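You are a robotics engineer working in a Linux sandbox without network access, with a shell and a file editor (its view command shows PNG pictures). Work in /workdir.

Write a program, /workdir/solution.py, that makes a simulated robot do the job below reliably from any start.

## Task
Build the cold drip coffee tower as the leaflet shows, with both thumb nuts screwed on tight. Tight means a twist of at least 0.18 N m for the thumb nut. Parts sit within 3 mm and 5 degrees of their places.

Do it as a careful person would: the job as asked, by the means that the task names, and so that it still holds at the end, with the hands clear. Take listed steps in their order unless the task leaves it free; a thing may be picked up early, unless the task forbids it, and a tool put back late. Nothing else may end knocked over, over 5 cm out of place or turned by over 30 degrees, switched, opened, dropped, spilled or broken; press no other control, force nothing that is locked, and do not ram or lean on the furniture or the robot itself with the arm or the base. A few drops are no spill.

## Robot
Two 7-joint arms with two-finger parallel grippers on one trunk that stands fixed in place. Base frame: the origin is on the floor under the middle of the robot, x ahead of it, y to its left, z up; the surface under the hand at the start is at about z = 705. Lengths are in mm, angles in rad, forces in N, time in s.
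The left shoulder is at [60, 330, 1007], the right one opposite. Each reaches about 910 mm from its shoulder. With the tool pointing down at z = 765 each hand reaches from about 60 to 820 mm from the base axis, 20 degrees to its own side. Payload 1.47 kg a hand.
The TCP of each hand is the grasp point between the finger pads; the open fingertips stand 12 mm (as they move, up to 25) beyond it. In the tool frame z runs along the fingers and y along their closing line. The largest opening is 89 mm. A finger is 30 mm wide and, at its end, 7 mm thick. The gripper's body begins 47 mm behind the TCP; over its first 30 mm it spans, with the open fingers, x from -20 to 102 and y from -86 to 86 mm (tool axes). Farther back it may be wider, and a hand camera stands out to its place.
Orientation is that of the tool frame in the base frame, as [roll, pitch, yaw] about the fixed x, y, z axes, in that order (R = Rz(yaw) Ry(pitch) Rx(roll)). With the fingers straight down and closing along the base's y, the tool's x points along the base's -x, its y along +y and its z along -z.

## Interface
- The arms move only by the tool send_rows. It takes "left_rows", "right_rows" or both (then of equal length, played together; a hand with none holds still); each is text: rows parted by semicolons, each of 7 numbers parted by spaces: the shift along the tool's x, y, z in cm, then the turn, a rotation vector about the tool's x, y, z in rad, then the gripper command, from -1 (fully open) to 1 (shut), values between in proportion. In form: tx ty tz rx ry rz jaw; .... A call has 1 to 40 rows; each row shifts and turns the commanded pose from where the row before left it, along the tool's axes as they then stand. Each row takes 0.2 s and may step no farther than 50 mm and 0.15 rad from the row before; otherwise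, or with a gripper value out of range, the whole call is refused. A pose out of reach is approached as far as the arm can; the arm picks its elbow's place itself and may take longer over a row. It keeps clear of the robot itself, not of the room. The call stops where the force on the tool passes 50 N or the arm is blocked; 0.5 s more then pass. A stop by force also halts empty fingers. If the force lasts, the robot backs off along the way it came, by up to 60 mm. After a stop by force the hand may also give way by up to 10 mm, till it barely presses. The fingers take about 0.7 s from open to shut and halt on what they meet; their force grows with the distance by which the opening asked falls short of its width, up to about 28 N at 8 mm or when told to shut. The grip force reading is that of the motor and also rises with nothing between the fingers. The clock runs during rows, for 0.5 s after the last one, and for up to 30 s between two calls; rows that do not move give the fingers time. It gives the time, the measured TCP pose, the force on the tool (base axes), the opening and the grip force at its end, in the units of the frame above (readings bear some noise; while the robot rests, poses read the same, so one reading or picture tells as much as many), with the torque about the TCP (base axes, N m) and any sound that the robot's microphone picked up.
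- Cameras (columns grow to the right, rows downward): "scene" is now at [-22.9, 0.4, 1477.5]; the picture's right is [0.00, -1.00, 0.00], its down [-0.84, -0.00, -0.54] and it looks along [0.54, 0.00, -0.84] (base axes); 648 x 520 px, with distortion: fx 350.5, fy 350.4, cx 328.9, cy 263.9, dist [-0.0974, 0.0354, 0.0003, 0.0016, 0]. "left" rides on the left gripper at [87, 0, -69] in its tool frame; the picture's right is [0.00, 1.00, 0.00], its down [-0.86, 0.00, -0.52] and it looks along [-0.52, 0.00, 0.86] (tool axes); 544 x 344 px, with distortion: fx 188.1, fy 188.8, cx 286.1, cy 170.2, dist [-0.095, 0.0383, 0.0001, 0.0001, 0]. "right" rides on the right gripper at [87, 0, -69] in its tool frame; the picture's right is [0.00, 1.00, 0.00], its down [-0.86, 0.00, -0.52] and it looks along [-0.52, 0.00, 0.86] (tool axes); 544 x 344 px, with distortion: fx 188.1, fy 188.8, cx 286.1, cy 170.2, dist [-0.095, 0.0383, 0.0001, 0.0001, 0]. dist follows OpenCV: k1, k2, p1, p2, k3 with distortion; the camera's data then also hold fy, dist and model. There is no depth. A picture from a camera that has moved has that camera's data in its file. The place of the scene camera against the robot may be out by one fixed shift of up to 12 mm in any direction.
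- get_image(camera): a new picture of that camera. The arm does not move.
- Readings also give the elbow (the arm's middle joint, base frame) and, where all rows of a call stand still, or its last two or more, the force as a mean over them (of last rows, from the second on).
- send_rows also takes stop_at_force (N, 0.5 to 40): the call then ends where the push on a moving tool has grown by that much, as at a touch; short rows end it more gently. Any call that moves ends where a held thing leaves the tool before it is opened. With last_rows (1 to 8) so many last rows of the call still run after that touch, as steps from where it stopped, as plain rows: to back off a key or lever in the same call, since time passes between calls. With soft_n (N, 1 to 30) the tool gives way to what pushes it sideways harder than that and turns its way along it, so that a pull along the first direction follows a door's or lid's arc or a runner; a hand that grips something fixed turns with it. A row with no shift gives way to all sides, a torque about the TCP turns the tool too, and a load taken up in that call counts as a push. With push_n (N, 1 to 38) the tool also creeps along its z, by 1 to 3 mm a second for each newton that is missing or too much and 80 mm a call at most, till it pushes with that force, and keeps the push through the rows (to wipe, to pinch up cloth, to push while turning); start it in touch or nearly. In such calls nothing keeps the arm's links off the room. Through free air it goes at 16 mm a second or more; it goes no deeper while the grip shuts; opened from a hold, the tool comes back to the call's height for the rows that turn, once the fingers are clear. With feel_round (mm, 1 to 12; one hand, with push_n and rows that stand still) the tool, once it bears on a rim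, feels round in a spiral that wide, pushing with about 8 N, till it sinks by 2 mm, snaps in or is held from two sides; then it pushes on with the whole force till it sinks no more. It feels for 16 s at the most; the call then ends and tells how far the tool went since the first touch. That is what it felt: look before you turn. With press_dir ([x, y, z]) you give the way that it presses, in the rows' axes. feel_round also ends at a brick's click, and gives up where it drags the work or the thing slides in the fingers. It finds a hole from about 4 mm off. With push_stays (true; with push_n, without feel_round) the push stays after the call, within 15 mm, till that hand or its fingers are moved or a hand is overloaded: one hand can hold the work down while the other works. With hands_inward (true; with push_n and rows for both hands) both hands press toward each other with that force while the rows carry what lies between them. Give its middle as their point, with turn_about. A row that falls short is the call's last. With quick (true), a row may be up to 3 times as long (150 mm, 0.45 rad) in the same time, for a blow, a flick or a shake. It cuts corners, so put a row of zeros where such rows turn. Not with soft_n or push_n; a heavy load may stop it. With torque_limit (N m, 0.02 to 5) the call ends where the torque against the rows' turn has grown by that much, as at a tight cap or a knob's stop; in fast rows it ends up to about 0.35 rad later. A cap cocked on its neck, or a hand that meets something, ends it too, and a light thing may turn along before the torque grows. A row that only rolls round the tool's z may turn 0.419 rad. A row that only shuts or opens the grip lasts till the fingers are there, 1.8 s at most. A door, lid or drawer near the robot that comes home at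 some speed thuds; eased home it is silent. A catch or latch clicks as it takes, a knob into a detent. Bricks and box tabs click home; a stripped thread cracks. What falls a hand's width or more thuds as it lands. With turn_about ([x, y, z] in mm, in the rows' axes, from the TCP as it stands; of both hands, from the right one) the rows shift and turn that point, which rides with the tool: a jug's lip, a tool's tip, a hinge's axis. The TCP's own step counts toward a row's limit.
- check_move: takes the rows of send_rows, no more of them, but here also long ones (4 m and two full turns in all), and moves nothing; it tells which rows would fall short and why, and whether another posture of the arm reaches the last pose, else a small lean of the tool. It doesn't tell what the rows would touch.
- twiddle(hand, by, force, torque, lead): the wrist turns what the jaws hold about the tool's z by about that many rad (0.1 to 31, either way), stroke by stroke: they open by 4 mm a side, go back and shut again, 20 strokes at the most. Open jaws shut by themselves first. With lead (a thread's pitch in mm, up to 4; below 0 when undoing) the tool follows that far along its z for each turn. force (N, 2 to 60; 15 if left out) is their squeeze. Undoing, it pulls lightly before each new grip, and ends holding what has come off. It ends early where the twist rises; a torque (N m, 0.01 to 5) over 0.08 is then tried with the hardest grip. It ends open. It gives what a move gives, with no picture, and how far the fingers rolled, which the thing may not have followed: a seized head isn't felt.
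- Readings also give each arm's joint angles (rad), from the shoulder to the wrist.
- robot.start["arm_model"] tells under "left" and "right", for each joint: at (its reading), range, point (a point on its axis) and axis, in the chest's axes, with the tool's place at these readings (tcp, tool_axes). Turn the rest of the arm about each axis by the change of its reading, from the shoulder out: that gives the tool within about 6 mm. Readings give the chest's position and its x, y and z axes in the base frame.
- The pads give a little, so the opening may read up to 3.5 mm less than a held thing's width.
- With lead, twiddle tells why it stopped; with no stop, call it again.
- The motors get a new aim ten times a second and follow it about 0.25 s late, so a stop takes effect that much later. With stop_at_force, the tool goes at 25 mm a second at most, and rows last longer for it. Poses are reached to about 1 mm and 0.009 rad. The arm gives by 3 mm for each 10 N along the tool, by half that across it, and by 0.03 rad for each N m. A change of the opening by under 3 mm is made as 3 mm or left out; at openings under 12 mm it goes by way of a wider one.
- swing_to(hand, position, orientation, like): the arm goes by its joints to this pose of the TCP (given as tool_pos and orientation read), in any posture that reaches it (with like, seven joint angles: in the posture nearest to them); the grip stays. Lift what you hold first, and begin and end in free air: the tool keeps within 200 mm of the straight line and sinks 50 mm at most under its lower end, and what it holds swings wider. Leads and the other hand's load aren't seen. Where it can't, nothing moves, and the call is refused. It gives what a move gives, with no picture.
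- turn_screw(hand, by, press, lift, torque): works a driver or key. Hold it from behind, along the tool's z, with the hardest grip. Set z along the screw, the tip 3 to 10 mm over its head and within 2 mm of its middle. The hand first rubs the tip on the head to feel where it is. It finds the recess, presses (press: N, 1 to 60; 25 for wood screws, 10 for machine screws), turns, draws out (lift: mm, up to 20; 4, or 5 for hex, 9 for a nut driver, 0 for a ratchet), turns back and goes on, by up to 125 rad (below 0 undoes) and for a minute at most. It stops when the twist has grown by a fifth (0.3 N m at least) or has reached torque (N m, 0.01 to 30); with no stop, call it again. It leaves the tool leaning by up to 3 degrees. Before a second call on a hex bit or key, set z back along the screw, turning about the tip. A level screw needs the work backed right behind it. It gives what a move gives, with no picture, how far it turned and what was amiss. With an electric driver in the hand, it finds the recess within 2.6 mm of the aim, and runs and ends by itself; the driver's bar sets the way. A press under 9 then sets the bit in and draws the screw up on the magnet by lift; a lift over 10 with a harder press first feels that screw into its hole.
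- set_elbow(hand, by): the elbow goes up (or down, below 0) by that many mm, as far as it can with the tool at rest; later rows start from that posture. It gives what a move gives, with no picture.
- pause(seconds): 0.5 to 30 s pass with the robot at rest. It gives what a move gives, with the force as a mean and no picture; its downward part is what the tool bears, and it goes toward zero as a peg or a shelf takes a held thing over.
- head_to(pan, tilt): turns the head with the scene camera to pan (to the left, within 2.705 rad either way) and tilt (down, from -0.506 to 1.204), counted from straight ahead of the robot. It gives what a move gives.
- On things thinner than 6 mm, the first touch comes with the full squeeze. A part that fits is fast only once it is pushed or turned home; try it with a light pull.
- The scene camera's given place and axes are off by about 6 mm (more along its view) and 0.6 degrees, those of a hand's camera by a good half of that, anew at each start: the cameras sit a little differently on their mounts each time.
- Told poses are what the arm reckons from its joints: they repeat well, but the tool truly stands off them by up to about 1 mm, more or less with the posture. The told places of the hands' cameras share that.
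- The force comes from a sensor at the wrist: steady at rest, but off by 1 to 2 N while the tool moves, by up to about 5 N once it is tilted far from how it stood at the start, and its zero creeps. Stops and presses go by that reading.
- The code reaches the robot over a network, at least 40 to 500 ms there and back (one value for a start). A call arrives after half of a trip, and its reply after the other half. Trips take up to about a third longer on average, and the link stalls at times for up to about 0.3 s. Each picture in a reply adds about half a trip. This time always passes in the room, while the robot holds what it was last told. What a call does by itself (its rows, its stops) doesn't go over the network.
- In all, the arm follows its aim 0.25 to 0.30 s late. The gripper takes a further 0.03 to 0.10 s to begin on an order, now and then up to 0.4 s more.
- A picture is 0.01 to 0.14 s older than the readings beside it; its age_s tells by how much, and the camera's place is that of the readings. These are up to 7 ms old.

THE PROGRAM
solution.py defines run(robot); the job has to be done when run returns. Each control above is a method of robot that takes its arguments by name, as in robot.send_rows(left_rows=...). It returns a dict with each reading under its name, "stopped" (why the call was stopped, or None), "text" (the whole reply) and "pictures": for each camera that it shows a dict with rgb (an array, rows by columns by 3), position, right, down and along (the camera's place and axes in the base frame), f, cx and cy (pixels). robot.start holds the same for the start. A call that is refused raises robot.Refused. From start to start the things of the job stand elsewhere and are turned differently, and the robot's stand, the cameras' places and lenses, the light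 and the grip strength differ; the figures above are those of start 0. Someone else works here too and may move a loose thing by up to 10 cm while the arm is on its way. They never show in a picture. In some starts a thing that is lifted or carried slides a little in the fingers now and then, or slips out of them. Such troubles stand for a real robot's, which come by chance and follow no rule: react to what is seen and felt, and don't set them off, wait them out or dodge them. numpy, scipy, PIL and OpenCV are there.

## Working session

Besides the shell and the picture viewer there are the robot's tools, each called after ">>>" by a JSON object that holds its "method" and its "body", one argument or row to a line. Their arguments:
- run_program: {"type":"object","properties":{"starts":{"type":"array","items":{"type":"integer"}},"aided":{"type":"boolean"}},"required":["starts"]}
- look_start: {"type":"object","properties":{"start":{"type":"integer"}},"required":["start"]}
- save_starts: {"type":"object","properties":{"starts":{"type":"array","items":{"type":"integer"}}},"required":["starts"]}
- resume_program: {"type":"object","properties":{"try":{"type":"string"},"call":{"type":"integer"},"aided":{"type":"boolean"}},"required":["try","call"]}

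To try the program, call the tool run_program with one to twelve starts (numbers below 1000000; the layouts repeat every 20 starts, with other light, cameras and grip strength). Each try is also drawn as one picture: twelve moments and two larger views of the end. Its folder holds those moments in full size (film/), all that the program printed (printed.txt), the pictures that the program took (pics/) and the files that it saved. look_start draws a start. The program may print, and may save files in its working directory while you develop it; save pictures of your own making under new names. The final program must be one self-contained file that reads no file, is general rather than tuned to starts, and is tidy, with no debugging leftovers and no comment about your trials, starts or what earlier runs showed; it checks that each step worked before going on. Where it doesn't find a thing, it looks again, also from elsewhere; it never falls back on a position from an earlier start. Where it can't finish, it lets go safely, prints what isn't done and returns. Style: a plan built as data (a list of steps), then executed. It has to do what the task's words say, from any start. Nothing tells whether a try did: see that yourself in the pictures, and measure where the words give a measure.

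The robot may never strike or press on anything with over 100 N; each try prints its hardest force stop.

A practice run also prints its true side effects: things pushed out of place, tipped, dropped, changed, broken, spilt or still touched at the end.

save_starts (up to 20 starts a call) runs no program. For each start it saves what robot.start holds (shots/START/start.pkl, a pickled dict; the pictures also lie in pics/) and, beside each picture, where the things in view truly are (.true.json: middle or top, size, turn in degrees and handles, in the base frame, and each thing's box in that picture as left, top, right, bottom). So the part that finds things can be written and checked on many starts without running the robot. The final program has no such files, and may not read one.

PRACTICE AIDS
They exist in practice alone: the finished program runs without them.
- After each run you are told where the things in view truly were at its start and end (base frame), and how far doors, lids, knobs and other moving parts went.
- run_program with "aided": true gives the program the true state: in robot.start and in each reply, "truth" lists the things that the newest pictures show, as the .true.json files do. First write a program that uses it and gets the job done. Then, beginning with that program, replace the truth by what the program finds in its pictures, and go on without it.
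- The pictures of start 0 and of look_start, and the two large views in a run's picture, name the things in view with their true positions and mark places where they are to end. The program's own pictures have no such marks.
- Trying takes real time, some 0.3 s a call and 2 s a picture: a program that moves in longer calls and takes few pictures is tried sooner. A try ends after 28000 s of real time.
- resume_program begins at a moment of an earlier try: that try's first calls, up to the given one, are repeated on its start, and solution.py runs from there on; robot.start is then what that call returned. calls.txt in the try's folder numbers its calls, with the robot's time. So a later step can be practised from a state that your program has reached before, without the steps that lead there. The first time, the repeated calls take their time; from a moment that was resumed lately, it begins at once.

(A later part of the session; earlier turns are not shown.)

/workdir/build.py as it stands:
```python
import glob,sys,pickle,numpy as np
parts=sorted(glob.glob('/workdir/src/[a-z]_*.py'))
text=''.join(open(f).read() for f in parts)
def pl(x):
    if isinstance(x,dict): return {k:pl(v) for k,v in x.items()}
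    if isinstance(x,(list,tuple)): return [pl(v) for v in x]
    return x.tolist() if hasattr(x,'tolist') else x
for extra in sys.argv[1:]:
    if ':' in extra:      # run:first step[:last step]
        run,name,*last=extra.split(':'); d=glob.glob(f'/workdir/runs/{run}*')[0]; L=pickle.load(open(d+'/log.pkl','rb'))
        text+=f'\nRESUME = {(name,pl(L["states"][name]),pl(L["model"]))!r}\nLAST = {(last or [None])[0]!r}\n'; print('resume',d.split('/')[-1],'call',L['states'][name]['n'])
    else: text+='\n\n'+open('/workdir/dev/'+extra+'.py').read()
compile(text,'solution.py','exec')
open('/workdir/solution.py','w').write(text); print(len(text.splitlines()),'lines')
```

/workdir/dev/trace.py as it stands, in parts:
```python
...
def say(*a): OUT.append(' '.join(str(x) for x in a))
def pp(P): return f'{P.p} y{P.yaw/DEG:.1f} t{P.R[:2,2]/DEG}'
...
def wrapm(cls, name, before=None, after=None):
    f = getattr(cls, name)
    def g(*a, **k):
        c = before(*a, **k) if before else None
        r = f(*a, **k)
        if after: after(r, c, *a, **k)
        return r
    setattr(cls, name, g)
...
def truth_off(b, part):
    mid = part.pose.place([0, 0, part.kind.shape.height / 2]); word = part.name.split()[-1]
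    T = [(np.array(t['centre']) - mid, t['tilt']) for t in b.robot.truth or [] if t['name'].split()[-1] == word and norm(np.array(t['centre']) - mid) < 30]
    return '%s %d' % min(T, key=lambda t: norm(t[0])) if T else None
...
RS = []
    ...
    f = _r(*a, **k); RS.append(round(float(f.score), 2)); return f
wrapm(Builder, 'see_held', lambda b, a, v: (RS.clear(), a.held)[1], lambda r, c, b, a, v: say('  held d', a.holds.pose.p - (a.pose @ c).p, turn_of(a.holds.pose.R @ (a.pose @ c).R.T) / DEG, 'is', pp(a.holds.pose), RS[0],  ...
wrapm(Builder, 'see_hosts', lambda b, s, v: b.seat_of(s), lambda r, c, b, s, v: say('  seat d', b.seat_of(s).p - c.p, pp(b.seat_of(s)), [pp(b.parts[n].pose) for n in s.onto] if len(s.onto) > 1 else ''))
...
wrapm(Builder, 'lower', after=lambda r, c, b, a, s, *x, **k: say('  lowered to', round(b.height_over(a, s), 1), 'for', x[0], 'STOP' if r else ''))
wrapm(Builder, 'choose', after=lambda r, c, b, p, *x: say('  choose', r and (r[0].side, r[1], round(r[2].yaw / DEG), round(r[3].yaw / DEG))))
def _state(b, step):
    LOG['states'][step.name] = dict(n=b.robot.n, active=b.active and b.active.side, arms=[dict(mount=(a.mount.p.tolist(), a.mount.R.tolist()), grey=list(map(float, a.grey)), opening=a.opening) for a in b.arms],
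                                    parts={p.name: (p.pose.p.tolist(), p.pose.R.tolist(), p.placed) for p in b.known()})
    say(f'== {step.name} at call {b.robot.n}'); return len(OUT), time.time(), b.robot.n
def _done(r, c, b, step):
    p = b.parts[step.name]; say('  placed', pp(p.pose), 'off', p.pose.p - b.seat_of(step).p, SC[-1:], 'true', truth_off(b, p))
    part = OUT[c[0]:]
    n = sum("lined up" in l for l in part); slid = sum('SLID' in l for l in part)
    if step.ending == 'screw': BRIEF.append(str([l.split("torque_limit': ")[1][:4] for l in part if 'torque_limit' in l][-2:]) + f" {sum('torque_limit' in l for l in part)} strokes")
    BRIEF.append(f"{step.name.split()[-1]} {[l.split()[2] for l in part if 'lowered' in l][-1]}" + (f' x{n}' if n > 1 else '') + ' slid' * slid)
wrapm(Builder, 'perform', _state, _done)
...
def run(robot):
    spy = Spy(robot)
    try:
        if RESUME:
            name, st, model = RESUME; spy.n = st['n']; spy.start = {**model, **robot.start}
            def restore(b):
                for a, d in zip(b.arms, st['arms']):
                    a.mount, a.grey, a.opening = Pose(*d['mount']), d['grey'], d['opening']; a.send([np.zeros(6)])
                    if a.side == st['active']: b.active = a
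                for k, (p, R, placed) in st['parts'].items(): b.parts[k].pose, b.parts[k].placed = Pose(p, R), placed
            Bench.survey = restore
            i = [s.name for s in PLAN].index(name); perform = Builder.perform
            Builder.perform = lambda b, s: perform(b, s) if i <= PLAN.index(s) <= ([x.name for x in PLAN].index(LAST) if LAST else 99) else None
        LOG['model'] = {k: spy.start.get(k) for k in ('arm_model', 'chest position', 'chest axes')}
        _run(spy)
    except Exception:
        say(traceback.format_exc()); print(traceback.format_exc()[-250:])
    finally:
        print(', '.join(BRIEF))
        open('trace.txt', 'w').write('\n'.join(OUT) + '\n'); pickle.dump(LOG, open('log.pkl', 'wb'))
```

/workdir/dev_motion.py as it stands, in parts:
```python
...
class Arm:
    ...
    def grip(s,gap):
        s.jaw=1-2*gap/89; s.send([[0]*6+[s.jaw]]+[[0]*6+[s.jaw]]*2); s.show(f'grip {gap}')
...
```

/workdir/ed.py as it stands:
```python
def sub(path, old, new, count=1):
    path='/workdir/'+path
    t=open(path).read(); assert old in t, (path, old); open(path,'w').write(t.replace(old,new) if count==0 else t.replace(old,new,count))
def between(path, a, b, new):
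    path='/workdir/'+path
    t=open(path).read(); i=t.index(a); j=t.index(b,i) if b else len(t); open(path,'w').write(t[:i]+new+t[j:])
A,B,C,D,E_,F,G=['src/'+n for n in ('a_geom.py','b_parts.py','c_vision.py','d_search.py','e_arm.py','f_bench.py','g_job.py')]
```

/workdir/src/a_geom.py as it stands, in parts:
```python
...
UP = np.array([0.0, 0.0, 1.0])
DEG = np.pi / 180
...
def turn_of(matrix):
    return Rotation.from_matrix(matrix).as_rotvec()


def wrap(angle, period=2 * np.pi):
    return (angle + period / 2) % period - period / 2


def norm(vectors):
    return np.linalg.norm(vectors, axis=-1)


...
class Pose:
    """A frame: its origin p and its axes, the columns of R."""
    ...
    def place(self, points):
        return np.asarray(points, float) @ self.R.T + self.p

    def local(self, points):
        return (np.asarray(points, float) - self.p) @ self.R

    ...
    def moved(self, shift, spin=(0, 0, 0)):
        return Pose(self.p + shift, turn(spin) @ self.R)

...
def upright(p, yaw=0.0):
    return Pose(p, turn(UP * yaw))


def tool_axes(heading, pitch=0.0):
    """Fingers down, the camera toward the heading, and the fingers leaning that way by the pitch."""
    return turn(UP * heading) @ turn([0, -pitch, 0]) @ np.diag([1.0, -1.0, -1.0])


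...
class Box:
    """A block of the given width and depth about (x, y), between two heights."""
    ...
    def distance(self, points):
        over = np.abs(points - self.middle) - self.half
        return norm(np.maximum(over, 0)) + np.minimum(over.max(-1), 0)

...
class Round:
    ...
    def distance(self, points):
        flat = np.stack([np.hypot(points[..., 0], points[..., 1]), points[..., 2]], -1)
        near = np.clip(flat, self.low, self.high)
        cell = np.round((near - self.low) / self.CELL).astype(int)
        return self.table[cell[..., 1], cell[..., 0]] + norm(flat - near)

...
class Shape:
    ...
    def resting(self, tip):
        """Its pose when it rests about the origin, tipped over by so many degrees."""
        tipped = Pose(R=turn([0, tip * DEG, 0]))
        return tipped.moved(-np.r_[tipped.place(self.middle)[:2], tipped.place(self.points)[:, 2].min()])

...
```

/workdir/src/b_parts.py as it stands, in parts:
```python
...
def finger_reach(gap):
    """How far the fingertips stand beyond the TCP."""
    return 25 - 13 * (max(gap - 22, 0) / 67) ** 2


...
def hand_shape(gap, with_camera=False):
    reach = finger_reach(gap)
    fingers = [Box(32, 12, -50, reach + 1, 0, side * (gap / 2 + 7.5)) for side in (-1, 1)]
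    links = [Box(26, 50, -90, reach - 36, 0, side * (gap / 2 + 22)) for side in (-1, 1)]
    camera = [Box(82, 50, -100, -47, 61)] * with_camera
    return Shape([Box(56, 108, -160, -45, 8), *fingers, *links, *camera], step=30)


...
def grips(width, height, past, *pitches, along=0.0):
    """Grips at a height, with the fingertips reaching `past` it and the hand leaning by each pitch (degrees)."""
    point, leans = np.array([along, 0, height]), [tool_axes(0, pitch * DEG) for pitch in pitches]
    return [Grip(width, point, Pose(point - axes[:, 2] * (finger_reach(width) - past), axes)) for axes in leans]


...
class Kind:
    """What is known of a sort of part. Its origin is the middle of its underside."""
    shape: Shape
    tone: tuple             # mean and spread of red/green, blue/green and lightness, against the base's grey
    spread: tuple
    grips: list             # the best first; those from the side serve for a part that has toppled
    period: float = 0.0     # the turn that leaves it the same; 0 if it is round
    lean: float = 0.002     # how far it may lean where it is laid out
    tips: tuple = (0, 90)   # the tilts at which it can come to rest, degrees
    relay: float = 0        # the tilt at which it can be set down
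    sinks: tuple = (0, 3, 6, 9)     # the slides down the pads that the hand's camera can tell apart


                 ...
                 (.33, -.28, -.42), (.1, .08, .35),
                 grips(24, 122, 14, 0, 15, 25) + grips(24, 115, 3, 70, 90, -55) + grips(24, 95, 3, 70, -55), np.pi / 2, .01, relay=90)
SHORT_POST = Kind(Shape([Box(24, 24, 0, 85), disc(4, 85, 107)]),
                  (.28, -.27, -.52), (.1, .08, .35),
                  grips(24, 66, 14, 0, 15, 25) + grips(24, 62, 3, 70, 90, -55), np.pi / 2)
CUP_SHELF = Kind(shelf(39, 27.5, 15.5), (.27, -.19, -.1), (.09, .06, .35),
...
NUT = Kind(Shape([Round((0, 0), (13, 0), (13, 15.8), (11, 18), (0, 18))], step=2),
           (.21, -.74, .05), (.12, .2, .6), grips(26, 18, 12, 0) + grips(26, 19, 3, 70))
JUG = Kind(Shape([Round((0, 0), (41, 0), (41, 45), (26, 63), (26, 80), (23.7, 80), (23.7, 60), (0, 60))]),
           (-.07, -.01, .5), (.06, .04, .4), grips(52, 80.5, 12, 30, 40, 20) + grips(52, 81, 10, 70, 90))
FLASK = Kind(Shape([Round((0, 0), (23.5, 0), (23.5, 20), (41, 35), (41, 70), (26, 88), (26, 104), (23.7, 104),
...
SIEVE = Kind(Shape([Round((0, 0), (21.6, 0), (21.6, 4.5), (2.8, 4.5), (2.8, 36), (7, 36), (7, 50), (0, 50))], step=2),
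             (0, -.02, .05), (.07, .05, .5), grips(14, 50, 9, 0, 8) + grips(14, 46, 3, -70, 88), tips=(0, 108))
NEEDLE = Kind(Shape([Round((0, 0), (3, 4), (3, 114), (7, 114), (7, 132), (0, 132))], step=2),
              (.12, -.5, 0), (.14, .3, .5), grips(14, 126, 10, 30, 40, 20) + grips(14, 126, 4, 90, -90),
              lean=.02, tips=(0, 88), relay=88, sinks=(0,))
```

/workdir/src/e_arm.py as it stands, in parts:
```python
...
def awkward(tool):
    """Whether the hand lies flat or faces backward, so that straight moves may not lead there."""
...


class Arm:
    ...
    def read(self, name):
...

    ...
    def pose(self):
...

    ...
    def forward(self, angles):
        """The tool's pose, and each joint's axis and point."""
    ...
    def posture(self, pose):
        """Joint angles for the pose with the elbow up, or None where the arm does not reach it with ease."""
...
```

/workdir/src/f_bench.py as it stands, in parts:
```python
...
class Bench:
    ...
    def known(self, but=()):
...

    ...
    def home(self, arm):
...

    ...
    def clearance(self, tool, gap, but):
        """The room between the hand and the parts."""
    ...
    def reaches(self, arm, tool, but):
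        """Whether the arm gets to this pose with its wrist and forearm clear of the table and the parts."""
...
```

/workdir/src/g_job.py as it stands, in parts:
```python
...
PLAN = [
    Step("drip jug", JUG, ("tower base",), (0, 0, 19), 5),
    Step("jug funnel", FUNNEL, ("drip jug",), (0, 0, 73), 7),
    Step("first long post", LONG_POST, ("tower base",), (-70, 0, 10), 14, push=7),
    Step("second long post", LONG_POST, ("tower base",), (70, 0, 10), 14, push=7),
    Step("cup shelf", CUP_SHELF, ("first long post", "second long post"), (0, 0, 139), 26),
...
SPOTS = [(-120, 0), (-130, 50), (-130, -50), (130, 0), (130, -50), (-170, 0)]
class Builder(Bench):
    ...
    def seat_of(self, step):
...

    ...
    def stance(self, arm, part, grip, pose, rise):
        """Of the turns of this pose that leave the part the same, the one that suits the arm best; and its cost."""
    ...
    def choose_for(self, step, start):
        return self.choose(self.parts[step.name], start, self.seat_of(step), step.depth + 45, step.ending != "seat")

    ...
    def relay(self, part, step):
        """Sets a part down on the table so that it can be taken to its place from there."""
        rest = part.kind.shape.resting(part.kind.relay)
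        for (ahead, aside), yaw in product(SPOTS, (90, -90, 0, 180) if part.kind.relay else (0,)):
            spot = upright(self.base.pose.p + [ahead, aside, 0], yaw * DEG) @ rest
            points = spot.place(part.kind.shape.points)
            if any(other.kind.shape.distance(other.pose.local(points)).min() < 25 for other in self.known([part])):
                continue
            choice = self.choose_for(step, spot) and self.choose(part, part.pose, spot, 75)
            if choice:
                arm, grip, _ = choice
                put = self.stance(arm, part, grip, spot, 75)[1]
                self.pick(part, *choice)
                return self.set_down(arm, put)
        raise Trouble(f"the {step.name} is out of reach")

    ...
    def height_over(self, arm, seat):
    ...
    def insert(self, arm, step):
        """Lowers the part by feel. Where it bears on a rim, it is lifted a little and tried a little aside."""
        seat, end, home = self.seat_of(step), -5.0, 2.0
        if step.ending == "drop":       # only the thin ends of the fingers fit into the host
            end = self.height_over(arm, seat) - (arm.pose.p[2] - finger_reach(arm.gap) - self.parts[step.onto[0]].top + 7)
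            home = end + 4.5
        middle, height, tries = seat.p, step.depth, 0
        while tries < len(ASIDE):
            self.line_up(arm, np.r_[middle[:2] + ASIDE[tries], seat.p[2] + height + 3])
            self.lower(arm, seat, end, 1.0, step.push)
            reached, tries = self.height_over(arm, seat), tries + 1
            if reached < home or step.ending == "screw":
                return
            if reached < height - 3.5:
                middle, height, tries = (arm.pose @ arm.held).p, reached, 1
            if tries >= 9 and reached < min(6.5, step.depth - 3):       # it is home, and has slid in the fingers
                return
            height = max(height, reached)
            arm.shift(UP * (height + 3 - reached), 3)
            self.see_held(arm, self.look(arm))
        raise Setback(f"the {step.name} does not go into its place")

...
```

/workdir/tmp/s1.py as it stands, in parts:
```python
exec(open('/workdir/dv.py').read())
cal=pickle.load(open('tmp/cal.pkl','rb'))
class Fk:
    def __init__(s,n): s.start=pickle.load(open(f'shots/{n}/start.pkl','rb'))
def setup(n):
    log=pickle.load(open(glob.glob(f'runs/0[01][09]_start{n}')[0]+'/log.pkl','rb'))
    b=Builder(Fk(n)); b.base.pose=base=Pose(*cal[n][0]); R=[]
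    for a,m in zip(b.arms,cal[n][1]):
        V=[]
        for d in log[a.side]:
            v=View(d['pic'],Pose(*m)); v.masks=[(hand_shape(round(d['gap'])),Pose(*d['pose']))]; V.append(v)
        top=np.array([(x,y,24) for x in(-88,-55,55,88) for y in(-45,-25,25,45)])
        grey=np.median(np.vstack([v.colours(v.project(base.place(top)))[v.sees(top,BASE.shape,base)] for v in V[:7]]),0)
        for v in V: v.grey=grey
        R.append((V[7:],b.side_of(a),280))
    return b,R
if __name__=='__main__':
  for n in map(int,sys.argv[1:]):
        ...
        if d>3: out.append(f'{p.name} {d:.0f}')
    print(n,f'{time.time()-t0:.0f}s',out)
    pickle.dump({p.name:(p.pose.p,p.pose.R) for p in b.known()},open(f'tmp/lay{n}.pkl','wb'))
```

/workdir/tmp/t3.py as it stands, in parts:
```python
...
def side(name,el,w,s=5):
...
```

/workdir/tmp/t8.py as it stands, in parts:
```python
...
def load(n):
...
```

```bash
cd /workdir && sed -i "s#glob.glob(f'runs/0\[01\]\[09\]_start{n}')\[0\]#f'runs/{9 if n<10 else 10:03d}_start{n}'#" tmp/s1.py; export OMP_NUM_THREADS=1; (python3 tmp/s1.py 0 1 2 3 4 > tmp/o1 2>&1 &  python3 tmp/s1.py 5 6 7 8 9 > tmp/o2 2>&1; wait); cat tmp/o1 tmp/o2
cat > tmp/p1.py <<'E'
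exec(open('/workdir/dv.py').read())
class Fk:
    def __init__(s,n): s.start=pickle.load(open(f'shots/{n}/start.pkl','rb'))
def layout(n):
    b=Builder(Fk(n))
    for k,p in pickle.load(open(f'tmp/lay{n}.pkl','rb')).items(): b.parts[k].pose=Pose(*p)
    return b
def put(b,step):
    p=b.parts[step.name]; p.pose=b.seat_of(step); p.placed=True
if __name__=='__main__':
  for n in map(int,sys.argv[1:]):
    b=layout(n); out=[]; t0=time.time()
    for step in PLAN:
        p=b.parts[step.name]; c=b.choose_for(step,p.pose)
        if c:
            arm,g,tk=c; cost,pt=b.stance(arm,p,g,b.seat_of(step),step.depth+45)
            room=min(b.clearance((tk@g.tool).moved(UP*u),g.width+14,[p]) for u in (0,25,50,80))
            out.append(f'{arm.side[0]}{p.kind.grips.index(g)}:{tk.yaw/DEG:.0f}>{pt.yaw/DEG:.0f}'+(f'[{room:.0f}]' if room<10 else ''))
        else: out.append(step.name+' NONE')
        put(b,step)
    print(n,f'{time.time()-t0:.0f}s',' '.join(out))
E
(python3 tmp/p1.py 0 1 2 3 4 5 6 7 8 9 > tmp/o1 2>&1 &  python3 tmp/p1.py 10 11 12 13 14 15 16 17 18 19 > tmp/o2 2>&1; wait); cat tmp/o1 tmp/o2
```

```text
0 30s ['second thumb nut 80']
1 36s ['first thumb nut 80']
2 26s ['second thumb nut 81']
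3 29s ['second thumb nut 79']
4 30s ['first thumb nut 3', 'second thumb nut 80', 'valve needle 4']
5 32s ['second thumb nut 80']
6 33s ['first thumb nut 79', 'valve needle 4']
7 32s ['second thumb nut 79']
8 29s ['first thumb nut 80']
9 34s ['second long post 3', 'flask shelf 3', 'second thumb nut 78', 'valve needle 7', 'flask lid 3']
0 4s l0:-19>-30 l0:32>-30 r0:83>90 r0:-7>90 r0:60>90 l0:53>-30 l0:-4>-30 l0:59>-30 r0:83>90 r0:-6>90 r0:-96>90 r0:-16>15 r0:-14>30 l0:-1>-30 l0:11>-30 l0:97>-30
1 3s l0:-16>-16 l0:43>-16 r0:81>89 r0:-8>89 r0:83>89 l0:53>-31 l0:-18>-16 l0:-78>-16 r0:83>89 r0:-8>89 r0:83>89 r0:-10>29 second thumb nut NONE l0:-0>-16 l0:6>-16 l0:-63>-16
2 3s l0:-6>-27 l0:-0>-27 r0:-81>78 r0:8>78 r0:79>78 l0:49>-12 l0:-8>-27 l0:15>-27 r0:-82>78 r0:10>78 r0:-81>78 r0:-4>18 r0:-12>33 l0:-0>-27 l0:-3>-27 l0:-6>-27
3 4s l0:-18>-35 l0:-30>-35 r0:93>10 r0:3>100 cup shelf NONE l0:-65>-35 l0:-6>-35 l0:-15>-35 r0:-86>-80 r0:4>100 r0:-86>100 r0:-17>10 r0:-17>25 l0:0>-35 l0:-23>-35 l0:49>-35
4 4s l0:-19>-28 l0:-24>-28 r0:-92>92 r0:-3>92 cup shelf NONE l0:38>-28 l0:-28>-28 l0:-13>-28 r0:-91>92 r0:-3>92 r0:-92>92 r0:-24>2 r0:-9>17 l0:-1>-28 l0:-13>-28 l0:-0>-28
5 4s l0:-17>-33 l0:-29>-33 r0:-93>87 r0:-2>87 l0:-57>-93 l0:39>-33 l0:-25>-33 l0:36>-33 r0:-91>87 r0:-1>87 r0:-91>87 r0:-30>12 r0:-13>27 l0:-1>-33 l0:-27>-33 l0:66>-33
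6 4s l0:-18>-21 l0:-19>-21 r0:85>84 r0:-5>84 l0:82>-96 l0:51>-36 l0:-19>-21 l0:43>-21 r0:-95>84 r0:-4>84 r0:-94>84 r0:-17>9 r0:-22>24 l0:-2>-21 l0:-21>-21 l0:74>-21
7 3s l0:-15>-21 l0:33>-21 r0:90>84 r0:1>84 r0:91>84 l0:47>-36 l0:-20>-21 l0:-70>-21 r0:-87>84 r0:-1>84 r0:-90>84 r0:-8>24 r0:-9>24 l0:-1>-21 l0:-5>-21 l0:-53>-21
8 3s l0:-18>-28 l0:2>-28 r0:-84>92 r0:6>92 l0:-86>-88 l0:-62>-28 l0:-12>-28 l0:58>-28 r0:-83>92 r0:8>92 r0:-83>92 r0:-9>17 r0:-23>32 l0:-16>-28 l0:1>-28 l0:100>-28
9 5s l0:-19>-18 l0:-12>-18 r0:93>87 r0:3>87 r0:99>87 l0:56>-33 l1:-11>-18 l0:-7>-18 r0:-88>87 r0:3>87 r0:-87>87 r0:-19>12 r0:-18>12 l0:-1>-18 l0:-20>-18 l0:-2>-18
10 4s l0:-17>-18 l0:-19>-18 r0:-78>12 r0:12>102 r0:-77>102 l0:48>-18 l0:-8>-18 l0:-13>-18 r0:-75>102 r0:12>102 r0:-77>102 r0:-14>12 r0:-16>27 l0:-0>-18 l0:-4>-18 l0:-15>-18
11 5s l0:-10>-27 l0:-16>-27 r0:90>93 r0:0>93 r0:79>93 l0:-65>-27 l1:-13>-27 l0:-1>-27 r0:-89>93 r0:-0>93 r0:-89>93 r0:-18>3 r0:-20>18 l0:-3>-27 l0:-6>-27 l0:16>-27
12 5s l0:-17>-21 l0:-20>-21 r0:-87>9 r0:4>99 r0:-86>99 l0:48>-21 l1:-8>-21 l0:-17>-21 r0:-86>-81 r0:2>99 r0:-86>99 r0:-24>9 r0:-20>24 l0:-1>-21 l0:-21>-21 l0:1>-21
13 4s l0:-15>-27 l0:-14>-27 r0:85>93 r0:-4>93 r0:87>93 l0:44>-27 l0:-10>-57 l0:-0>-27 r0:-93>93 r0:-3>93 r0:-93>93 r0:-3>18 r0:-14>18 l0:-1>-27 l0:-13>-27 l0:15>-27
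14 4s l0:-19>-30 l0:-15>-30 r0:-83>90 r0:6>90 r0:-83>90 l0:31>-30 l0:-28>-30 l0:0>-30 r0:-82>90 r0:8>90 r0:-83>90 r0:-13>15 r0:-5>15 l0:-3>-30 l0:-6>-30 l0:16>-30
15 3s l0:-4>-12 l0:-2>-12 r0:-84>78 r0:6>78 r0:-48>78 l0:39>-12 l0:-22>-12 l0:10>-12 r0:-82>78 r1:7>78 r0:-83>-102 r0:-6>18 second thumb nut NONE l0:-0>-12 l0:-3>-12 l0:-9>-12
16 3s l0:-20>-27 l0:-14>-27 r0:-85>93 r0:5>93 l0:-82>-87 l0:52>-27 l0:-11>-27 l0:41>-27 r0:-84>93 r0:6>93 r0:-84>93 r0:-19>18 r0:-17>18 l0:-3>-27 l0:-9>-27 l0:70>-27
17 3s l0:-5>-14 l0:1>-14 r0:83>91 r0:-7>91 r0:77>91 l0:59>-29 l0:-11>-14 l0:-13>-14 r0:85>91 r1:-6>91 r0:-96>-89 r0:-2>16 second thumb nut NONE l0:15>-14 l0:2>-14 l0:-5>-14
18 3s l0:-4>-27 l0:46>-27 r0:83>93 r0:-6>93 l0:-63>-87 l0:53>-27 l0:-6>-27 l0:72>-27 r0:83>93 r0:-7>93 r0:84>93 r0:-11>18 r0:0>33 l0:3>-27 l0:11>-27 l0:-79>-27
19 3s l0:-4>-24 l0:-9>-24 r0:93>81 r0:2>81 r0:94>81 l0:45>-9 l0:-21>-24 l0:47>-24 r0:-85>81 r0:3>81 r0:-86>81 r0:-0>21 r0:-11>21 l0:-2>-24 l0:-8>-24 l0:-38>-24
```

```bash
cd /workdir && cat > tmp/p2.py <<'E'
exec(open('/workdir/tmp/p1.py').read().split("if __name__")[0])
for n in (3,4):
    b=layout(n)
    for step in PLAN[:4]: put(b,step)
    step=PLAN[4]; p=b.parts[step.name]; g=p.kind.grips[0]; print(ps(p.pose))
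    for arm in b.arms:
      for spin in (0,np.pi):
        tool=p.pose@upright((0,0,0),spin)@g.tool
        print(arm.side,ps(tool),'floor',tool.place(hand_shape(32,True).points)[:,2].min(),p.pose.place(p.kind.shape.points)[:,2].min(),[round(b.clearance(tool.moved(UP*u),46,[p])) for u in (0,25,50,80)],arm.posture(tool),[b.reaches(arm,tool.moved(UP*u),[p]) for u in (0,80)])
E
python3 tmp/p2.py
```

```text
[ 353.41 -392.38  711.52] yaw 92.64 tilt [-11.89  -0.82]
left [ 345.28 -336.82  737.92] yaw 92.64 tilt [11.89  0.82] floor 706.564863689684 703.4151466664451 [88, 95, 100, 100] None [False, False]
left [ 350.45 -448.7   737.38] yaw -87.36 tilt [11.89  0.82] floor 706.0275924657351 703.4151466664451 [86, 100, 100, 100] None [False, False]
right [ 345.28 -336.82  737.92] yaw 92.64 tilt [11.89  0.82] floor 706.564863689684 703.4151466664451 [88, 95, 100, 100] None [False, False]
right [ 350.45 -448.7   737.38] yaw -87.36 tilt [11.89  0.82] floor 706.0275924657351 703.4151466664451 [86, 100, 100, 100] [-0.22  0.09  0.01  2.83  1.19  0.06  0.14] [True, False]
[ 361.04 -391.24  717.75] yaw 51.09 tilt [-11.8    1.37]
left [ 390.49 -347.3   750.18] yaw 51.09 tilt [11.8  -1.37] floor 718.2543877343513 705.2301365698995 [49, 49, 50, 57] None [False, False]
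left [ 320.59 -433.89  737.58] yaw -128.91 tilt [11.8  -1.37] floor 705.6566424032362 705.2301365698995 [100, 100, 100, 100] None [False, False]
right [ 390.49 -347.3   750.18] yaw 51.09 tilt [11.8  -1.37] floor 718.2543877343513 705.2301365698995 [49, 49, 50, 57] None [False, False]
right [ 320.59 -433.89  737.58] yaw -128.91 tilt [11.8  -1.37] floor 705.6566424032362 705.2301365698995 [100, 100, 100, 100] None [False, False]
```

```bash
cd /workdir && cat > tmp/e4.py <<'E'
from ed import *
between(E_,'    def posture','    def arc','''    def posture(self, pose):
        """Joint angles for the pose with the elbow up, or None where the arm does not reach it with ease."""
        way, (low, high) = pose.p - 240 * pose.R[:, 2] - self.shoulder, self.model["range"].T
        facing = np.arctan2(way[1], way[0]) * self.model["axis"][0][2]
        for swivel in (0.0, 0.8, -0.8) if norm(way) < 720 else ():
            angles = np.array([facing - swivel, 0.2, swivel, 1.8, 0, 1.2, 0])
            for _ in range(30):
                tool, axes, points = self.forward(angles)
                miss = np.r_[pose.p - tool.p, 300 * turn_of(pose.R @ tool.R.T)]
                if norm(miss) < 0.5:
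                    break
                slopes = np.vstack([np.cross(axes, tool.p - points).T, 300 * axes.T])
                change = slopes.T @ np.linalg.solve(slopes @ slopes.T + 100 * np.eye(6), miss)
                angles = wrap(angles + change / max(1, np.abs(change).max() / 0.3))
            if (norm(miss) < 0.5 and (low + 0.15 < angles).all() and (angles < high - 0.15).all()
                    and 200 < norm(points[4] - self.shoulder) < 635):
                return angles
        return None

''')
E
python3 tmp/e4.py; python3 tmp/p2.py;  python3 tmp/p1.py 1 3 4 15 17; cat >> tmp/p2.py <<'E'
for arm in b.arms:
    for P in (b.home(arm),Pose([500,0,800],tool_axes(0,.5)),Pose([350,arm.outward*350,740],tool_axes(0)),Pose([500,0,1050],tool_axes(0,.5))):
        a=arm.posture(P); print(a, arm.forward(a)[2][3])
E
python3 tmp/p2.py | tail -8
```

```text
[ 353.41 -392.38  711.52] yaw 92.64 tilt [-11.89  -0.82]
left [ 345.28 -336.82  737.92] yaw 92.64 tilt [11.89  0.82] floor 706.564863689684 703.4151466664451 [88, 95, 100, 100] None [False, False]
left [ 350.45 -448.7   737.38] yaw -87.36 tilt [11.89  0.82] floor 706.0275924657351 703.4151466664451 [86, 100, 100, 100] None [False, False]
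right [ 345.28 -336.82  737.92] yaw 92.64 tilt [11.89  0.82] floor 706.564863689684 703.4151466664451 [88, 95, 100, 100] None [False, False]
right [ 350.45 -448.7   737.38] yaw -87.36 tilt [11.89  0.82] floor 706.0275924657351 703.4151466664451 [86, 100, 100, 100] [-0.33  0.09  0.12  2.83  1.17  0.05  0.15] [True, True]
[ 361.04 -391.24  717.75] yaw 51.09 tilt [-11.8    1.37]
left [ 390.49 -347.3   750.18] yaw 51.09 tilt [11.8  -1.37] floor 718.2543877343513 705.2301365698995 [49, 49, 50, 57] None [False, False]
left [ 320.59 -433.89  737.58] yaw -128.91 tilt [11.8  -1.37] floor 705.6566424032362 705.2301365698995 [100, 100, 100, 100] None [False, False]
right [ 390.49 -347.3   750.18] yaw 51.09 tilt [11.8  -1.37] floor 718.2543877343513 705.2301365698995 [49, 49, 50, 57] [-0.04  0.04 -0.07  2.9  -0.27 -0.01 -0.73] [True, True]
right [ 320.59 -433.89  737.58] yaw -128.91 tilt [11.8  -1.37] floor 705.6566424032362 705.2301365698995 [100, 100, 100, 100] [ 0.24  0.05 -0.34  2.88  1.5   0.01  0.66] [True, False]
1 3s l0:-16>-16 l0:13>-16 r0:81>89 r0:-8>89 r0:83>89 l0:53>-31 l0:-18>-16 l0:-63>-16 r0:83>89 r0:-8>89 r0:83>89 r0:-10>29 r0:1>29 l0:-0>-16 l0:-9>-16 l0:-48>-16
3 2s l0:-18>-35 l0:-30>-35 r0:93>10 r0:3>100 r0:-87>100 l0:-65>-35 l0:-6>-35 l0:-15>-35 r0:-86>-80 r0:4>100 r0:-86>100 r0:-17>10 r0:-17>25 l0:0>-35 l0:-23>-35 l0:34>-35
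4 2s l0:-19>-28 l0:-24>-28 r0:-92>92 r0:-3>92 r0:51>92 l0:38>-28 l0:-28>-28 l0:-13>-28 r0:-91>92 r0:-3>92 r0:-92>92 r0:-24>2 r0:-9>17 l0:-1>-28 l0:-13>-28 l0:-0>-28
15 2s l0:-4>-12 l0:-17>-12 r0:-84>78 r0:6>78 r0:-48>78 l0:39>-12 l0:-22>-12 l0:-5>-12 r0:-82>78 r1:7>78 r0:-83>-102 r0:-6>18 second thumb nut NONE l0:-0>-12 l0:-3>-12 l0:6>-12
17 2s l0:-5>-14 l0:-14>-14 r0:83>91 r0:-7>91 r0:77>91 l0:59>-29 l0:-11>-14 l0:-13>-14 r0:85>91 r1:-6>91 r0:-96>-89 r0:-2>16 second thumb nut NONE l0:15>-14 l0:2>-14 l0:10>-14
[ 0.27 -0.64  0.01  2.3  -0.04  1.32  0.29] [ -68.52  365.24 1273.18]
[ 1.08  0.41 -0.43  2.21 -0.74  0.23  1.41] [ 154.01  199.2  1257.18]
[-0.07  0.01 -0.    2.88 -0.    0.25 -0.07] [ 115.16  333.9  1299.41]
[ 0.8  -0.03 -0.05  1.98 -0.45  0.86  0.99] [  92.02  300.64 1301.4 ]
[-0.66 -0.41 -0.01  2.13  0.11  1.29 -0.69] [   5.05 -288.33 1296.44]
[ 1.08  0.41 -0.43  2.21 -0.74  0.23  1.41] [ 153.91 -199.22 1257.21]
[-0.07  0.01 -0.    2.88 -0.    0.25 -0.07] [ 114.88 -333.67 1299.36]
[ 0.8  -0.03 -0.05  1.98 -0.45  0.86  0.99] [  91.81 -300.59 1301.34]
```

```bash
cd /workdir && cat > tmp/p3.py <<'E'
exec(open('/workdir/tmp/p1.py').read().split("if __name__")[0])
class Got(Exception): pass
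def pk(s,part,arm,grip,taken): raise Got(f'{arm.side[0]}{part.kind.grips.index(grip)}')
Builder.pick=pk
res={}
for n in map(int,sys.argv[1:]):
    rng=np.random.default_rng(n); b=layout(n)
    for step in PLAN:
        p=b.parts[step.name]; home=p.pose
        for rep in range(2 if len(p.kind.tips)>1 else 0):
            for _ in range(100):
                yaw=rng.uniform(-np.pi,np.pi); r=rng.uniform(30,90); a=yaw+rng.normal(0,.5)
                P=upright((*(home.p[:2]+r*np.array([np.cos(a),np.sin(a)])),b.base.pose.p[2]+4),yaw)@p.kind.shape.resting(p.kind.tips[-1])
                if all(o.kind.shape.distance(o.pose.local(P.place(p.kind.shape.points))).min()>2 for o in b.known([p])): break
            p.pose=P; t0=time.time(); c=b.choose_for(step,P)
            if c: r=f'{c[0].side[0]}{p.kind.grips.index(c[1])}'
            else:
                try: b.relay(p,step)
                except Got as e: r='R'+str(e)
                except Trouble: r=f'X({n},{yaw/DEG:.0f})'
            res.setdefault(step.name,[]).append(r+('!' if time.time()-t0>15 else ''))
        put(b,step)
for k,v in res.items(): print(f'{k:18s}',' '.join(v))
E
export OMP_NUM_THREADS=1; time (python3 tmp/p3.py 0 1 2 3 4 > tmp/o1 2>&1 &  python3 tmp/p3.py 10 11 15 17 19 > tmp/o2 2>&1; wait); cat tmp/o1 tmp/o2
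```

```text
drip jug           l3 l3 l4 X(1,162) l3 l3 l3 l3 r4 l3
first long post    r3 r3 X(1,-170) X(1,-79) r3 r3 r3 X(3,164) r4 X(4,159)
second long post   X(0,173) r3 r4 r3 r3 r3 r3 r3 r6 X(4,165)
grounds cup        l3 l3 l3 X(1,51) l4 l4 l3 X(3,155) l4 l4
sieve disc         X(0,34) X(0,140) X(1,4) X(1,115) X(2,70) X(2,126) X(3,-73) X(3,-101) X(4,-102) X(4,-111)
first short post   X(0,-94) X(0,-59) r3 r3 r3 r3 r3 r3 r3 r3
second short post  r3 r3 r3 r4 r3 r3 r4 r3 r4 r4
first thumb nut    X(0,29) X(0,-108) X(1,-28) X(1,62) X(2,-144) X(2,96) X(3,24) X(3,126) X(4,-38) X(4,-141)
second thumb nut   X(0,-142) X(0,-21) X(1,139) X(1,97) X(2,-118) X(2,-173) X(3,45) X(3,103) X(4,150) X(4,104)
water flask        l4 l3 l4 l3 l4 l4 l3 l4 l3 l4
valve needle       l3 l3 X(1,-116) l4 l3 l4 l3 l4 r3 l3
drip jug           X(10,164) l3 X(11,-170) l3 l3 l3 l4 l3 l4 l3
first long post    X(10,164) Rr4 r6 r3 X(15,79) X(15,20) X(17,-89) X(17,179) X(19,101) r3
second long post   r6 r3 X(11,104) X(11,114) X(15,140) X(15,12) X(17,24) X(17,-116) r4 r4
grounds cup        X(10,-124) X(10,36) X(11,-106) l4 X(15,32) l4 l4 l3 X(19,53) l3
sieve disc         X(10,-131) X(10,-58) X(11,109) X(11,-12) X(15,-91) X(15,-86) X(17,57) X(17,-80) X(19,16) X(19,114)
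first short post   r4 X(10,48) X(11,62) r3 r4 r4 r3 X(17,-118) r4 r3
second short post  X(10,96) r3 r3 r3 r4 X(15,133) r4 r3 r4 r3
first thumb nut    X(10,-82) X(10,114) X(11,-122) X(11,69) X(15,128) X(15,149) X(17,2) X(17,-150) X(19,3) X(19,50)
second thumb nut   X(10,120) X(10,18) X(11,125) X(11,-66) X(15,113) X(15,-108) X(17,-74) X(17,124) X(19,-164) X(19,15)
water flask        l3 l4 l3 l4 l3 l4 l4 l4 l3 l3
valve needle       l3 l3 l3 l3 X(15,-104) l3 l3 X(17,-92) l3 l3
real	2m28.561s
user	4m31.832s
sys	0m0.112s
```

```bash
cd /workdir && cat > tmp/e5.py <<'E'
from ed import *
between(E_,'    def posture','    def arc','''    def solve(self, pose, angles):
        """The joint angles near the given ones that reach the pose with ease, or None."""
        for _ in range(30):
            tool, axes, points = self.forward(angles)
            miss = np.r_[pose.p - tool.p, 300 * turn_of(pose.R @ tool.R.T)]
            if norm(miss) < 0.5:
                low, high = self.model["range"].T
                easy = (low + 0.15 < angles).all() and (angles < high - 0.15).all()
                return angles if easy and 200 < norm(points[4] - self.shoulder) < 635 else None
            slopes = np.vstack([np.cross(axes, tool.p - points).T, 300 * axes.T])
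            change = slopes.T @ np.linalg.solve(slopes @ slopes.T + 100 * np.eye(6), miss)
            angles = wrap(angles + change / max(1, np.abs(change).max() / 0.3))
        return None

    def posture(self, pose):
        """Joint angles for the pose with the elbow up and the wrist not bent back, or None."""
        way = pose.p - 240 * pose.R[:, 2] - self.shoulder
        facing = np.arctan2(way[1], way[0]) * self.model["axis"][0][2]
        for swivel, twist in product((0, 0.8, -0.8), (0, 2, -2)) if norm(way) < 720 else ():
            angles = self.solve(pose, np.array([facing - swivel, 0.2, swivel, 1.8, twist, 1.2, 0]))
            if angles is not None and angles[5] > -0.2:
                return angles
        return None

''')
E
python3 tmp/e5.py; cat > tmp/p4.py <<'E'
exec(open('/workdir/tmp/p1.py').read().split("if __name__")[0])
def why(b,arm,part,grip,pose,rise):
    floor=min(pose.place(part.kind.shape.points)[:,2].min(),b.base.pose.p[2]+4)
    near=[part]+[o for o in b.known() if o.placed and norm((o.pose.p-pose.p)[:2])<10]; s=''
    for spin in np.arange(0,2*np.pi-.01,part.kind.period or 30*DEG):
        tool=pose@upright((0,0,0),spin)@grip.tool
        if tool.place(hand_shape(round(grip.width),True).points)[:,2].min()<floor: s+='f'; continue
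        if min(b.clearance(tool.moved(UP*u),grip.width+14,near) for u in (0,25,50,80))<=0: s+='c'; continue
        if any(arm.posture(tool.moved(UP*u)) is None for u in (0,rise)): s+='k'; continue
        s+='+' if all(b.reaches(arm,tool.moved(UP*u),near) for u in (0,rise)) else 'w'
    return s
for n in map(int,sys.argv[1:]):
    b=layout(n); print('layout',n,ps(b.base.pose))
    for step in PLAN:
        p=b.parts[step.name]
        for i,g in enumerate(p.kind.grips):
            if not awkward(g.tool): continue
            spot=upright(b.base.pose.p+[-120,0,0])@p.kind.shape.resting(0)
            lie=[upright((*p.pose.p[:2],709),y*DEG)@p.kind.shape.resting(p.kind.tips[-1]) for y in (0,90,180,270)]
            print(f'{step.name:18s}',i,'seat',[why(b,a,p,g,b.seat_of(step),step.depth+45) for a in b.arms],'spot',[why(b,a,p,g,spot,75) for a in b.arms],'lie',[why(b,b.arms[int(p.pose.p[1]<b.base.pose.p[1])],p,g,P,80).replace('f','') for P in lie])
        put(b,step)
E
time python3 tmp/p4.py 0
```

```text
layout 0 [461.6  -39.93 704.26] yaw 89.83 tilt [0. 0.]
drip jug           3 seat ['kkkk++++++++', '+w+kkk++++k+'] spot ['+++kkk++++++', '+k++++++++++'] lie ['+++', '++c', 'cc+', '+++']
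drip jug           4 seat ['kkkkk+ww++++', '+wwkkkk+++++'] spot ['wwwkkkkwwkww', 'wwwwwwwkkwww'] lie ['+++', '++c', '+c+', '+++']
first long post    3 seat ['kk++', '+k++'] spot ['+kw+', '++w+'] lie ['+', '+', '+', 'c']
first long post    4 seat ['kkc+', '+kck'] spot ['+kck', '++c+'] lie ['+', '+', 'c', 'c']
first long post    5 seat ['c+kk', 'c+++'] spot ['c+++', 'c+++'] lie ['k', '+', '+', 'c']
first long post    6 seat ['kkc+', '+kc+'] spot ['+kc+', '++c+'] lie ['+', '+', 'c', 'c']
first long post    7 seat ['c+kk', 'c+++'] spot ['c+++', 'c+++'] lie ['+', '+', '+', 'c']
second long post   3 seat ['ckw+', 'ckk+'] spot ['+kc+', '++c+'] lie ['+', '+', 'c', 'c']
second long post   4 seat ['ckc+', 'ckc+'] spot ['+kck', '++c+'] lie ['+', '+', 'c', 'c']
second long post   5 seat ['++ck', 'k+ck'] spot ['c+++', 'c+++'] lie ['k', '+', 'c', 'c']
second long post   6 seat ['ckw+', 'ckk+'] spot ['+kc+', '++c+'] lie ['+', '+', 'c', 'c']
second long post   7 seat ['++ck', 'k+ck'] spot ['c+++', 'c+++'] lie ['+', '+', '+', 'c']
grounds cup        3 seat ['kkkk++++++++', '+++kkk++++++'] spot ['+++kccccc+k+', '++++ccccc+++'] lie ['+', 'c', 'c', 'c']
grounds cup        4 seat ['ccckccccc+cc', 'ccckccccc+cc'] spot ['wwwkccccckww', 'wwwwcccccwww'] lie ['c', 'c', 'c', '+']
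sieve disc         2 seat ['c+++++ckkk++', 'c+++++c++kkk'] spot ['ffffffffffff', 'ffffffffffff'] lie ['', '', '', '']
sieve disc         3 seat ['ccckccccc+cc', 'ccckccccc+cc'] spot ['wwwkccccckww', 'wwwwcccccwww'] lie ['', '', '', '']
first short post   3 seat ['kk++', '+k++'] spot ['+kc+', '++c+'] lie ['+', '+', 'c', 'c']
first short post   4 seat ['kkc+', '+kc+'] spot ['wkck', 'wwcw'] lie ['c', '+', 'c', 'c']
first short post   5 seat ['c+kk', 'c++k'] spot ['c+++', 'c+++'] lie ['+', '+', 'c', 'c']
second short post  3 seat ['ck++', 'ckk+'] spot ['+kc+', '++c+'] lie ['+', '+', '+', '+']
second short post  4 seat ['ck++', 'ckk+'] spot ['wkck', 'wwcw'] lie ['+', '+', '+', '+']
second short post  5 seat ['++ck', 'k+ck'] spot ['c+++', 'c+++'] lie ['+', '+', '+', '+']
first thumb nut    1 seat ['kkkkk++++++k', '+++kkk++++++'] spot ['wwwcccccccww', 'wwwcccccccww'] lie ['+', '+', '+', '+']
second thumb nut   1 seat ['kkkk++++++++', 'w++kkkk+++++'] spot ['wwwcccccccww', 'wwwcccccccww'] lie ['+', '+', '+', '+']
water flask        3 seat ['kkkk++++++++', '+++kkkk+++++'] spot ['+++kccccc+++', '+kk+ccccc+++'] lie ['+++', '+++', '+++', '+w+']
water flask        4 seat ['kkkk++++++++', '+++kkkk+++++'] spot ['+++kccccc+++', '++++ccccc+++'] lie ['+++', '+++', '+++', '+c+']
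valve needle       3 seat ['kkkkk+++++++', '+++kkkk+++++'] spot ['+++kccccc+++', '++++ccccc+++'] lie ['+', '+', '+', '+']
valve needle       4 seat ['cc+++ccckkkc', 'cc+++ccckkkc'] spot ['ccc++++++kcc', 'ccc++++kk+cc'] lie ['+', '+', '+', '+']
real	0m15.057s
user	0m15.205s
sys	0m0.036s
```

```bash
cd /workdir && cat > tmp/e6.py <<'E'
from ed import *
sub(B,'Box(82, 50, -100, -47, 61)','Box(84, 50, -100, -55, 62)')
sub(B,'grips(24, 122, 14, 0, 15, 25) + grips(24, 115, 3, 70, 90, -55) + grips(24, 95, 3, 70, -55), np.pi / 2, .01, relay=90)',
 'grips(24, 122, 14, 0, 15, 25) + grips(24, 120, 4, 70, 90, -65) + grips(24, 90, 4, 70, -65) + grips(24, 45, 8, 90, -90),\n                 np.pi / 2, .01, stands=False)')
sub(B,'grips(24, 62, 3, 70, 90, -55)','grips(24, 62, 4, 70, 90, -65) + grips(24, 30, 8, 90, -90)')
sub(B,'grips(26, 19, 3, 70)','grips(26, 17, 2, 60)')
sub(B,'grips(14, 46, 3, -70, 88)','grips(14, 42, 4, 98)')
sub(B,'relay=88, ','stands=False, ')
sub(B,'    relay: float = 0        # the tilt at which it can be set down\n','    stands: bool = True     # whether it can be stood on the bare table\n')
sub(B,'10, 70, 90)','10, 70, 90, 55)',0)
sub(G,'''        rest = part.kind.shape.resting(part.kind.relay)
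        for (ahead, aside), yaw in product(SPOTS, (90, -90, 0, 180) if part.kind.relay else (0,)):
            spot = upright(self.base.pose.p + [ahead, aside, 0], yaw * DEG) @ rest
''','''        tips = part.kind.tips if part.kind.stands else part.kind.tips[1:]
        rests = [upright((0, 0, 0), yaw * DEG) @ part.kind.shape.resting(tip) for tip in tips for yaw in (90, -90, 0)[:3 if tip else 1]]
        for rest, (ahead, aside) in product(rests, SPOTS):
            spot = rest.moved(self.base.pose.p + [ahead, aside, 0])
''')
sub(G,'step.depth + 45, step.ending != "seat")','step.depth + 45, step.ending == "screw")')
sub(G,'''            end = self.height_over(arm, seat) - (arm.pose.p[2] - finger_reach(arm.gap) - self.parts[step.onto[0]].top + 7)
''','''            tips = arm.pose.place(UP * finger_reach(arm.gap))[2] + (-18 if awkward(arm.grip.tool) else 7)
            end = self.height_over(arm, seat) - (tips - self.parts[step.onto[0]].top)
''')
# trace
T='dev/trace.py'
between(T,"wrapm(Builder, 'choose'","def _state","""wrapm(Builder, 'pick', lambda b, p, a, g, t: say('  pick', p.name, a.side, 'grip', p.kind.grips.index(g), pp(t), 'tilt', round(t.tilt / DEG)))
wrapm(Bench, 'find_again', lambda b, p: say('  find_again', p.name, p.missed), lambda r, c, b, p: say('  found again', pp(p.pose), 'tilt', round(p.pose.tilt / DEG), 'true', truth_off(b, p)))
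wrapm(Builder, 'set_down', lambda b, a, P: say('  set_down', pp(P)))
_print = print
def print(*a): say('  PRINT', *a); BRIEF.append('<' + ' '.join(map(str, a))[-60:] + '>')
""")
sub(T,"print(traceback.format_exc()[-250:])","_print(traceback.format_exc()[-250:])"); sub(T,"print(', '.join(BRIEF))","_print(', '.join(BRIEF))")
sub(T,"RS[0], max(RS[1:])","RS[-1], max(RS[:-1])")
sub(T,"    BRIEF.append(f\"{step.name.split()[-1]} {[l.split()[2] for l in part if 'lowered' in l][-1]}\" + (f' x{n}' if n > 1 else '') + ' slid' * slid)",
 "    low = [l.split()[2] for l in part if 'lowered' in l][-1]\n    if n > 1 or slid or abs(float(low) + 1.5) > 2 and step.ending == 'seat': BRIEF.append(f\"{step.name} {low}\" + (f' x{n}' if n > 1 else '') + ' slid' * slid)\n    if step is PLAN[-1]: BRIEF.append('END')")
sub(T,"BRIEF.append(str([l.split(\"torque_limit': \")[1][:4] for l in part if 'torque_limit' in l][-2:]) + f\" {sum('torque_limit' in l for l in part)} strokes\")","BRIEF.append([l.split(\"torque_limit': \")[1][:4] for l in part if 'torque_limit' in l][-1] + f\"/{sum('torque_limit' in l for l in part)}\")")
E
python3 tmp/e6.py; export OMP_NUM_THREADS=1; time (python3 tmp/p3.py 0 1 2 3 > tmp/o1 2>&1 &  python3 tmp/p3.py 10 11 15 17 > tmp/o2 2>&1; wait); cat tmp/o1 tmp/o2; python3 build.py trace
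```

```text
drip jug           l3 l3 l4 X(1,162) l3 l3 l3 l3
first long post    r3 r3 X(1,-170) Rr8 r3 r3 r4 Rr9
second long post   X(0,173) r3 r4 r3 r4 r3 r3 r3
grounds cup        l3 l3 l3 l3 l4 l4 l3 X(3,155)!
sieve disc         X(0,34) l2 X(1,4) X(1,115) X(2,70) X(2,126) X(3,-73) X(3,-101)
first short post   X(0,-94) r7 r3 r3 r3 r3 r3 r3
second short post  r3 r3 r3 r4 r3 r3 r4 r3
first thumb nut    X(0,29) Rr1 Rr1 Rr1 Rr1 Rr1 X(3,24) Rr1
second thumb nut   Rr1 Rr1 Rl1 Rr1 Rr1 Rr1 Rr1 Rr1
water flask        r1 l1 l1 l3 l4 l4 l3 l4
valve needle       l3 l3 X(1,-116) l4 l3 l3 l3 l4
drip jug           X(10,164) l3 X(11,-170) l1 l3 l1 l4 l4
first long post    X(10,164) r4 r4 r3 Rr8 X(15,20) X(17,-89) X(17,179)
second long post   r4 r3 Rr8 Rr8 Rr8 Rr8 Rr8 r7
grounds cup        X(10,-124) X(10,36) X(11,-106)! l4 X(15,32) l4 l4 l3
sieve disc         X(10,-131) X(10,-58) l2 X(11,-12) X(15,-91) X(15,-86) X(17,57) X(17,-80)
first short post   r4 X(10,48) r7 r3 r4 r4 r3 X(17,-118)
second short post  X(10,96) r3 r3 r3 r4 r6 r4 r3
first thumb nut    Rr1 Rr1 Rr1 Rr1 Rr1 X(15,149) Rr1 X(17,-150)
second thumb nut   Rr1 Rr1 Rr1 Rr1 Rr1 Rr1 Rr1 Rr1
water flask        l3 l4 l1 l4 l1 l4 l4 l4
valve needle       l3 l3 l3 l3 X(15,-104) l3 l3 X(17,-92)
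1452 lines
real	2m40.289s
user	4m30.324s
sys	0m0.073s
```

```bash
cd /workdir && python3 build.py trace && grep -n "stands\|def relay" -A1 src/g_job.py | head -20
```

```text
1452 lines
152:    def relay(self, part, step):
153-        """Sets a part down on the table so that it can be taken to its place from there."""
154:        tips = part.kind.tips if part.kind.stands else part.kind.tips[1:]
155-        rests = [upright((0, 0, 0), yaw * DEG) @ part.kind.shape.resting(tip) for tip in tips for yaw in (90, -90, 0)[:3 if tip else 1]]
```

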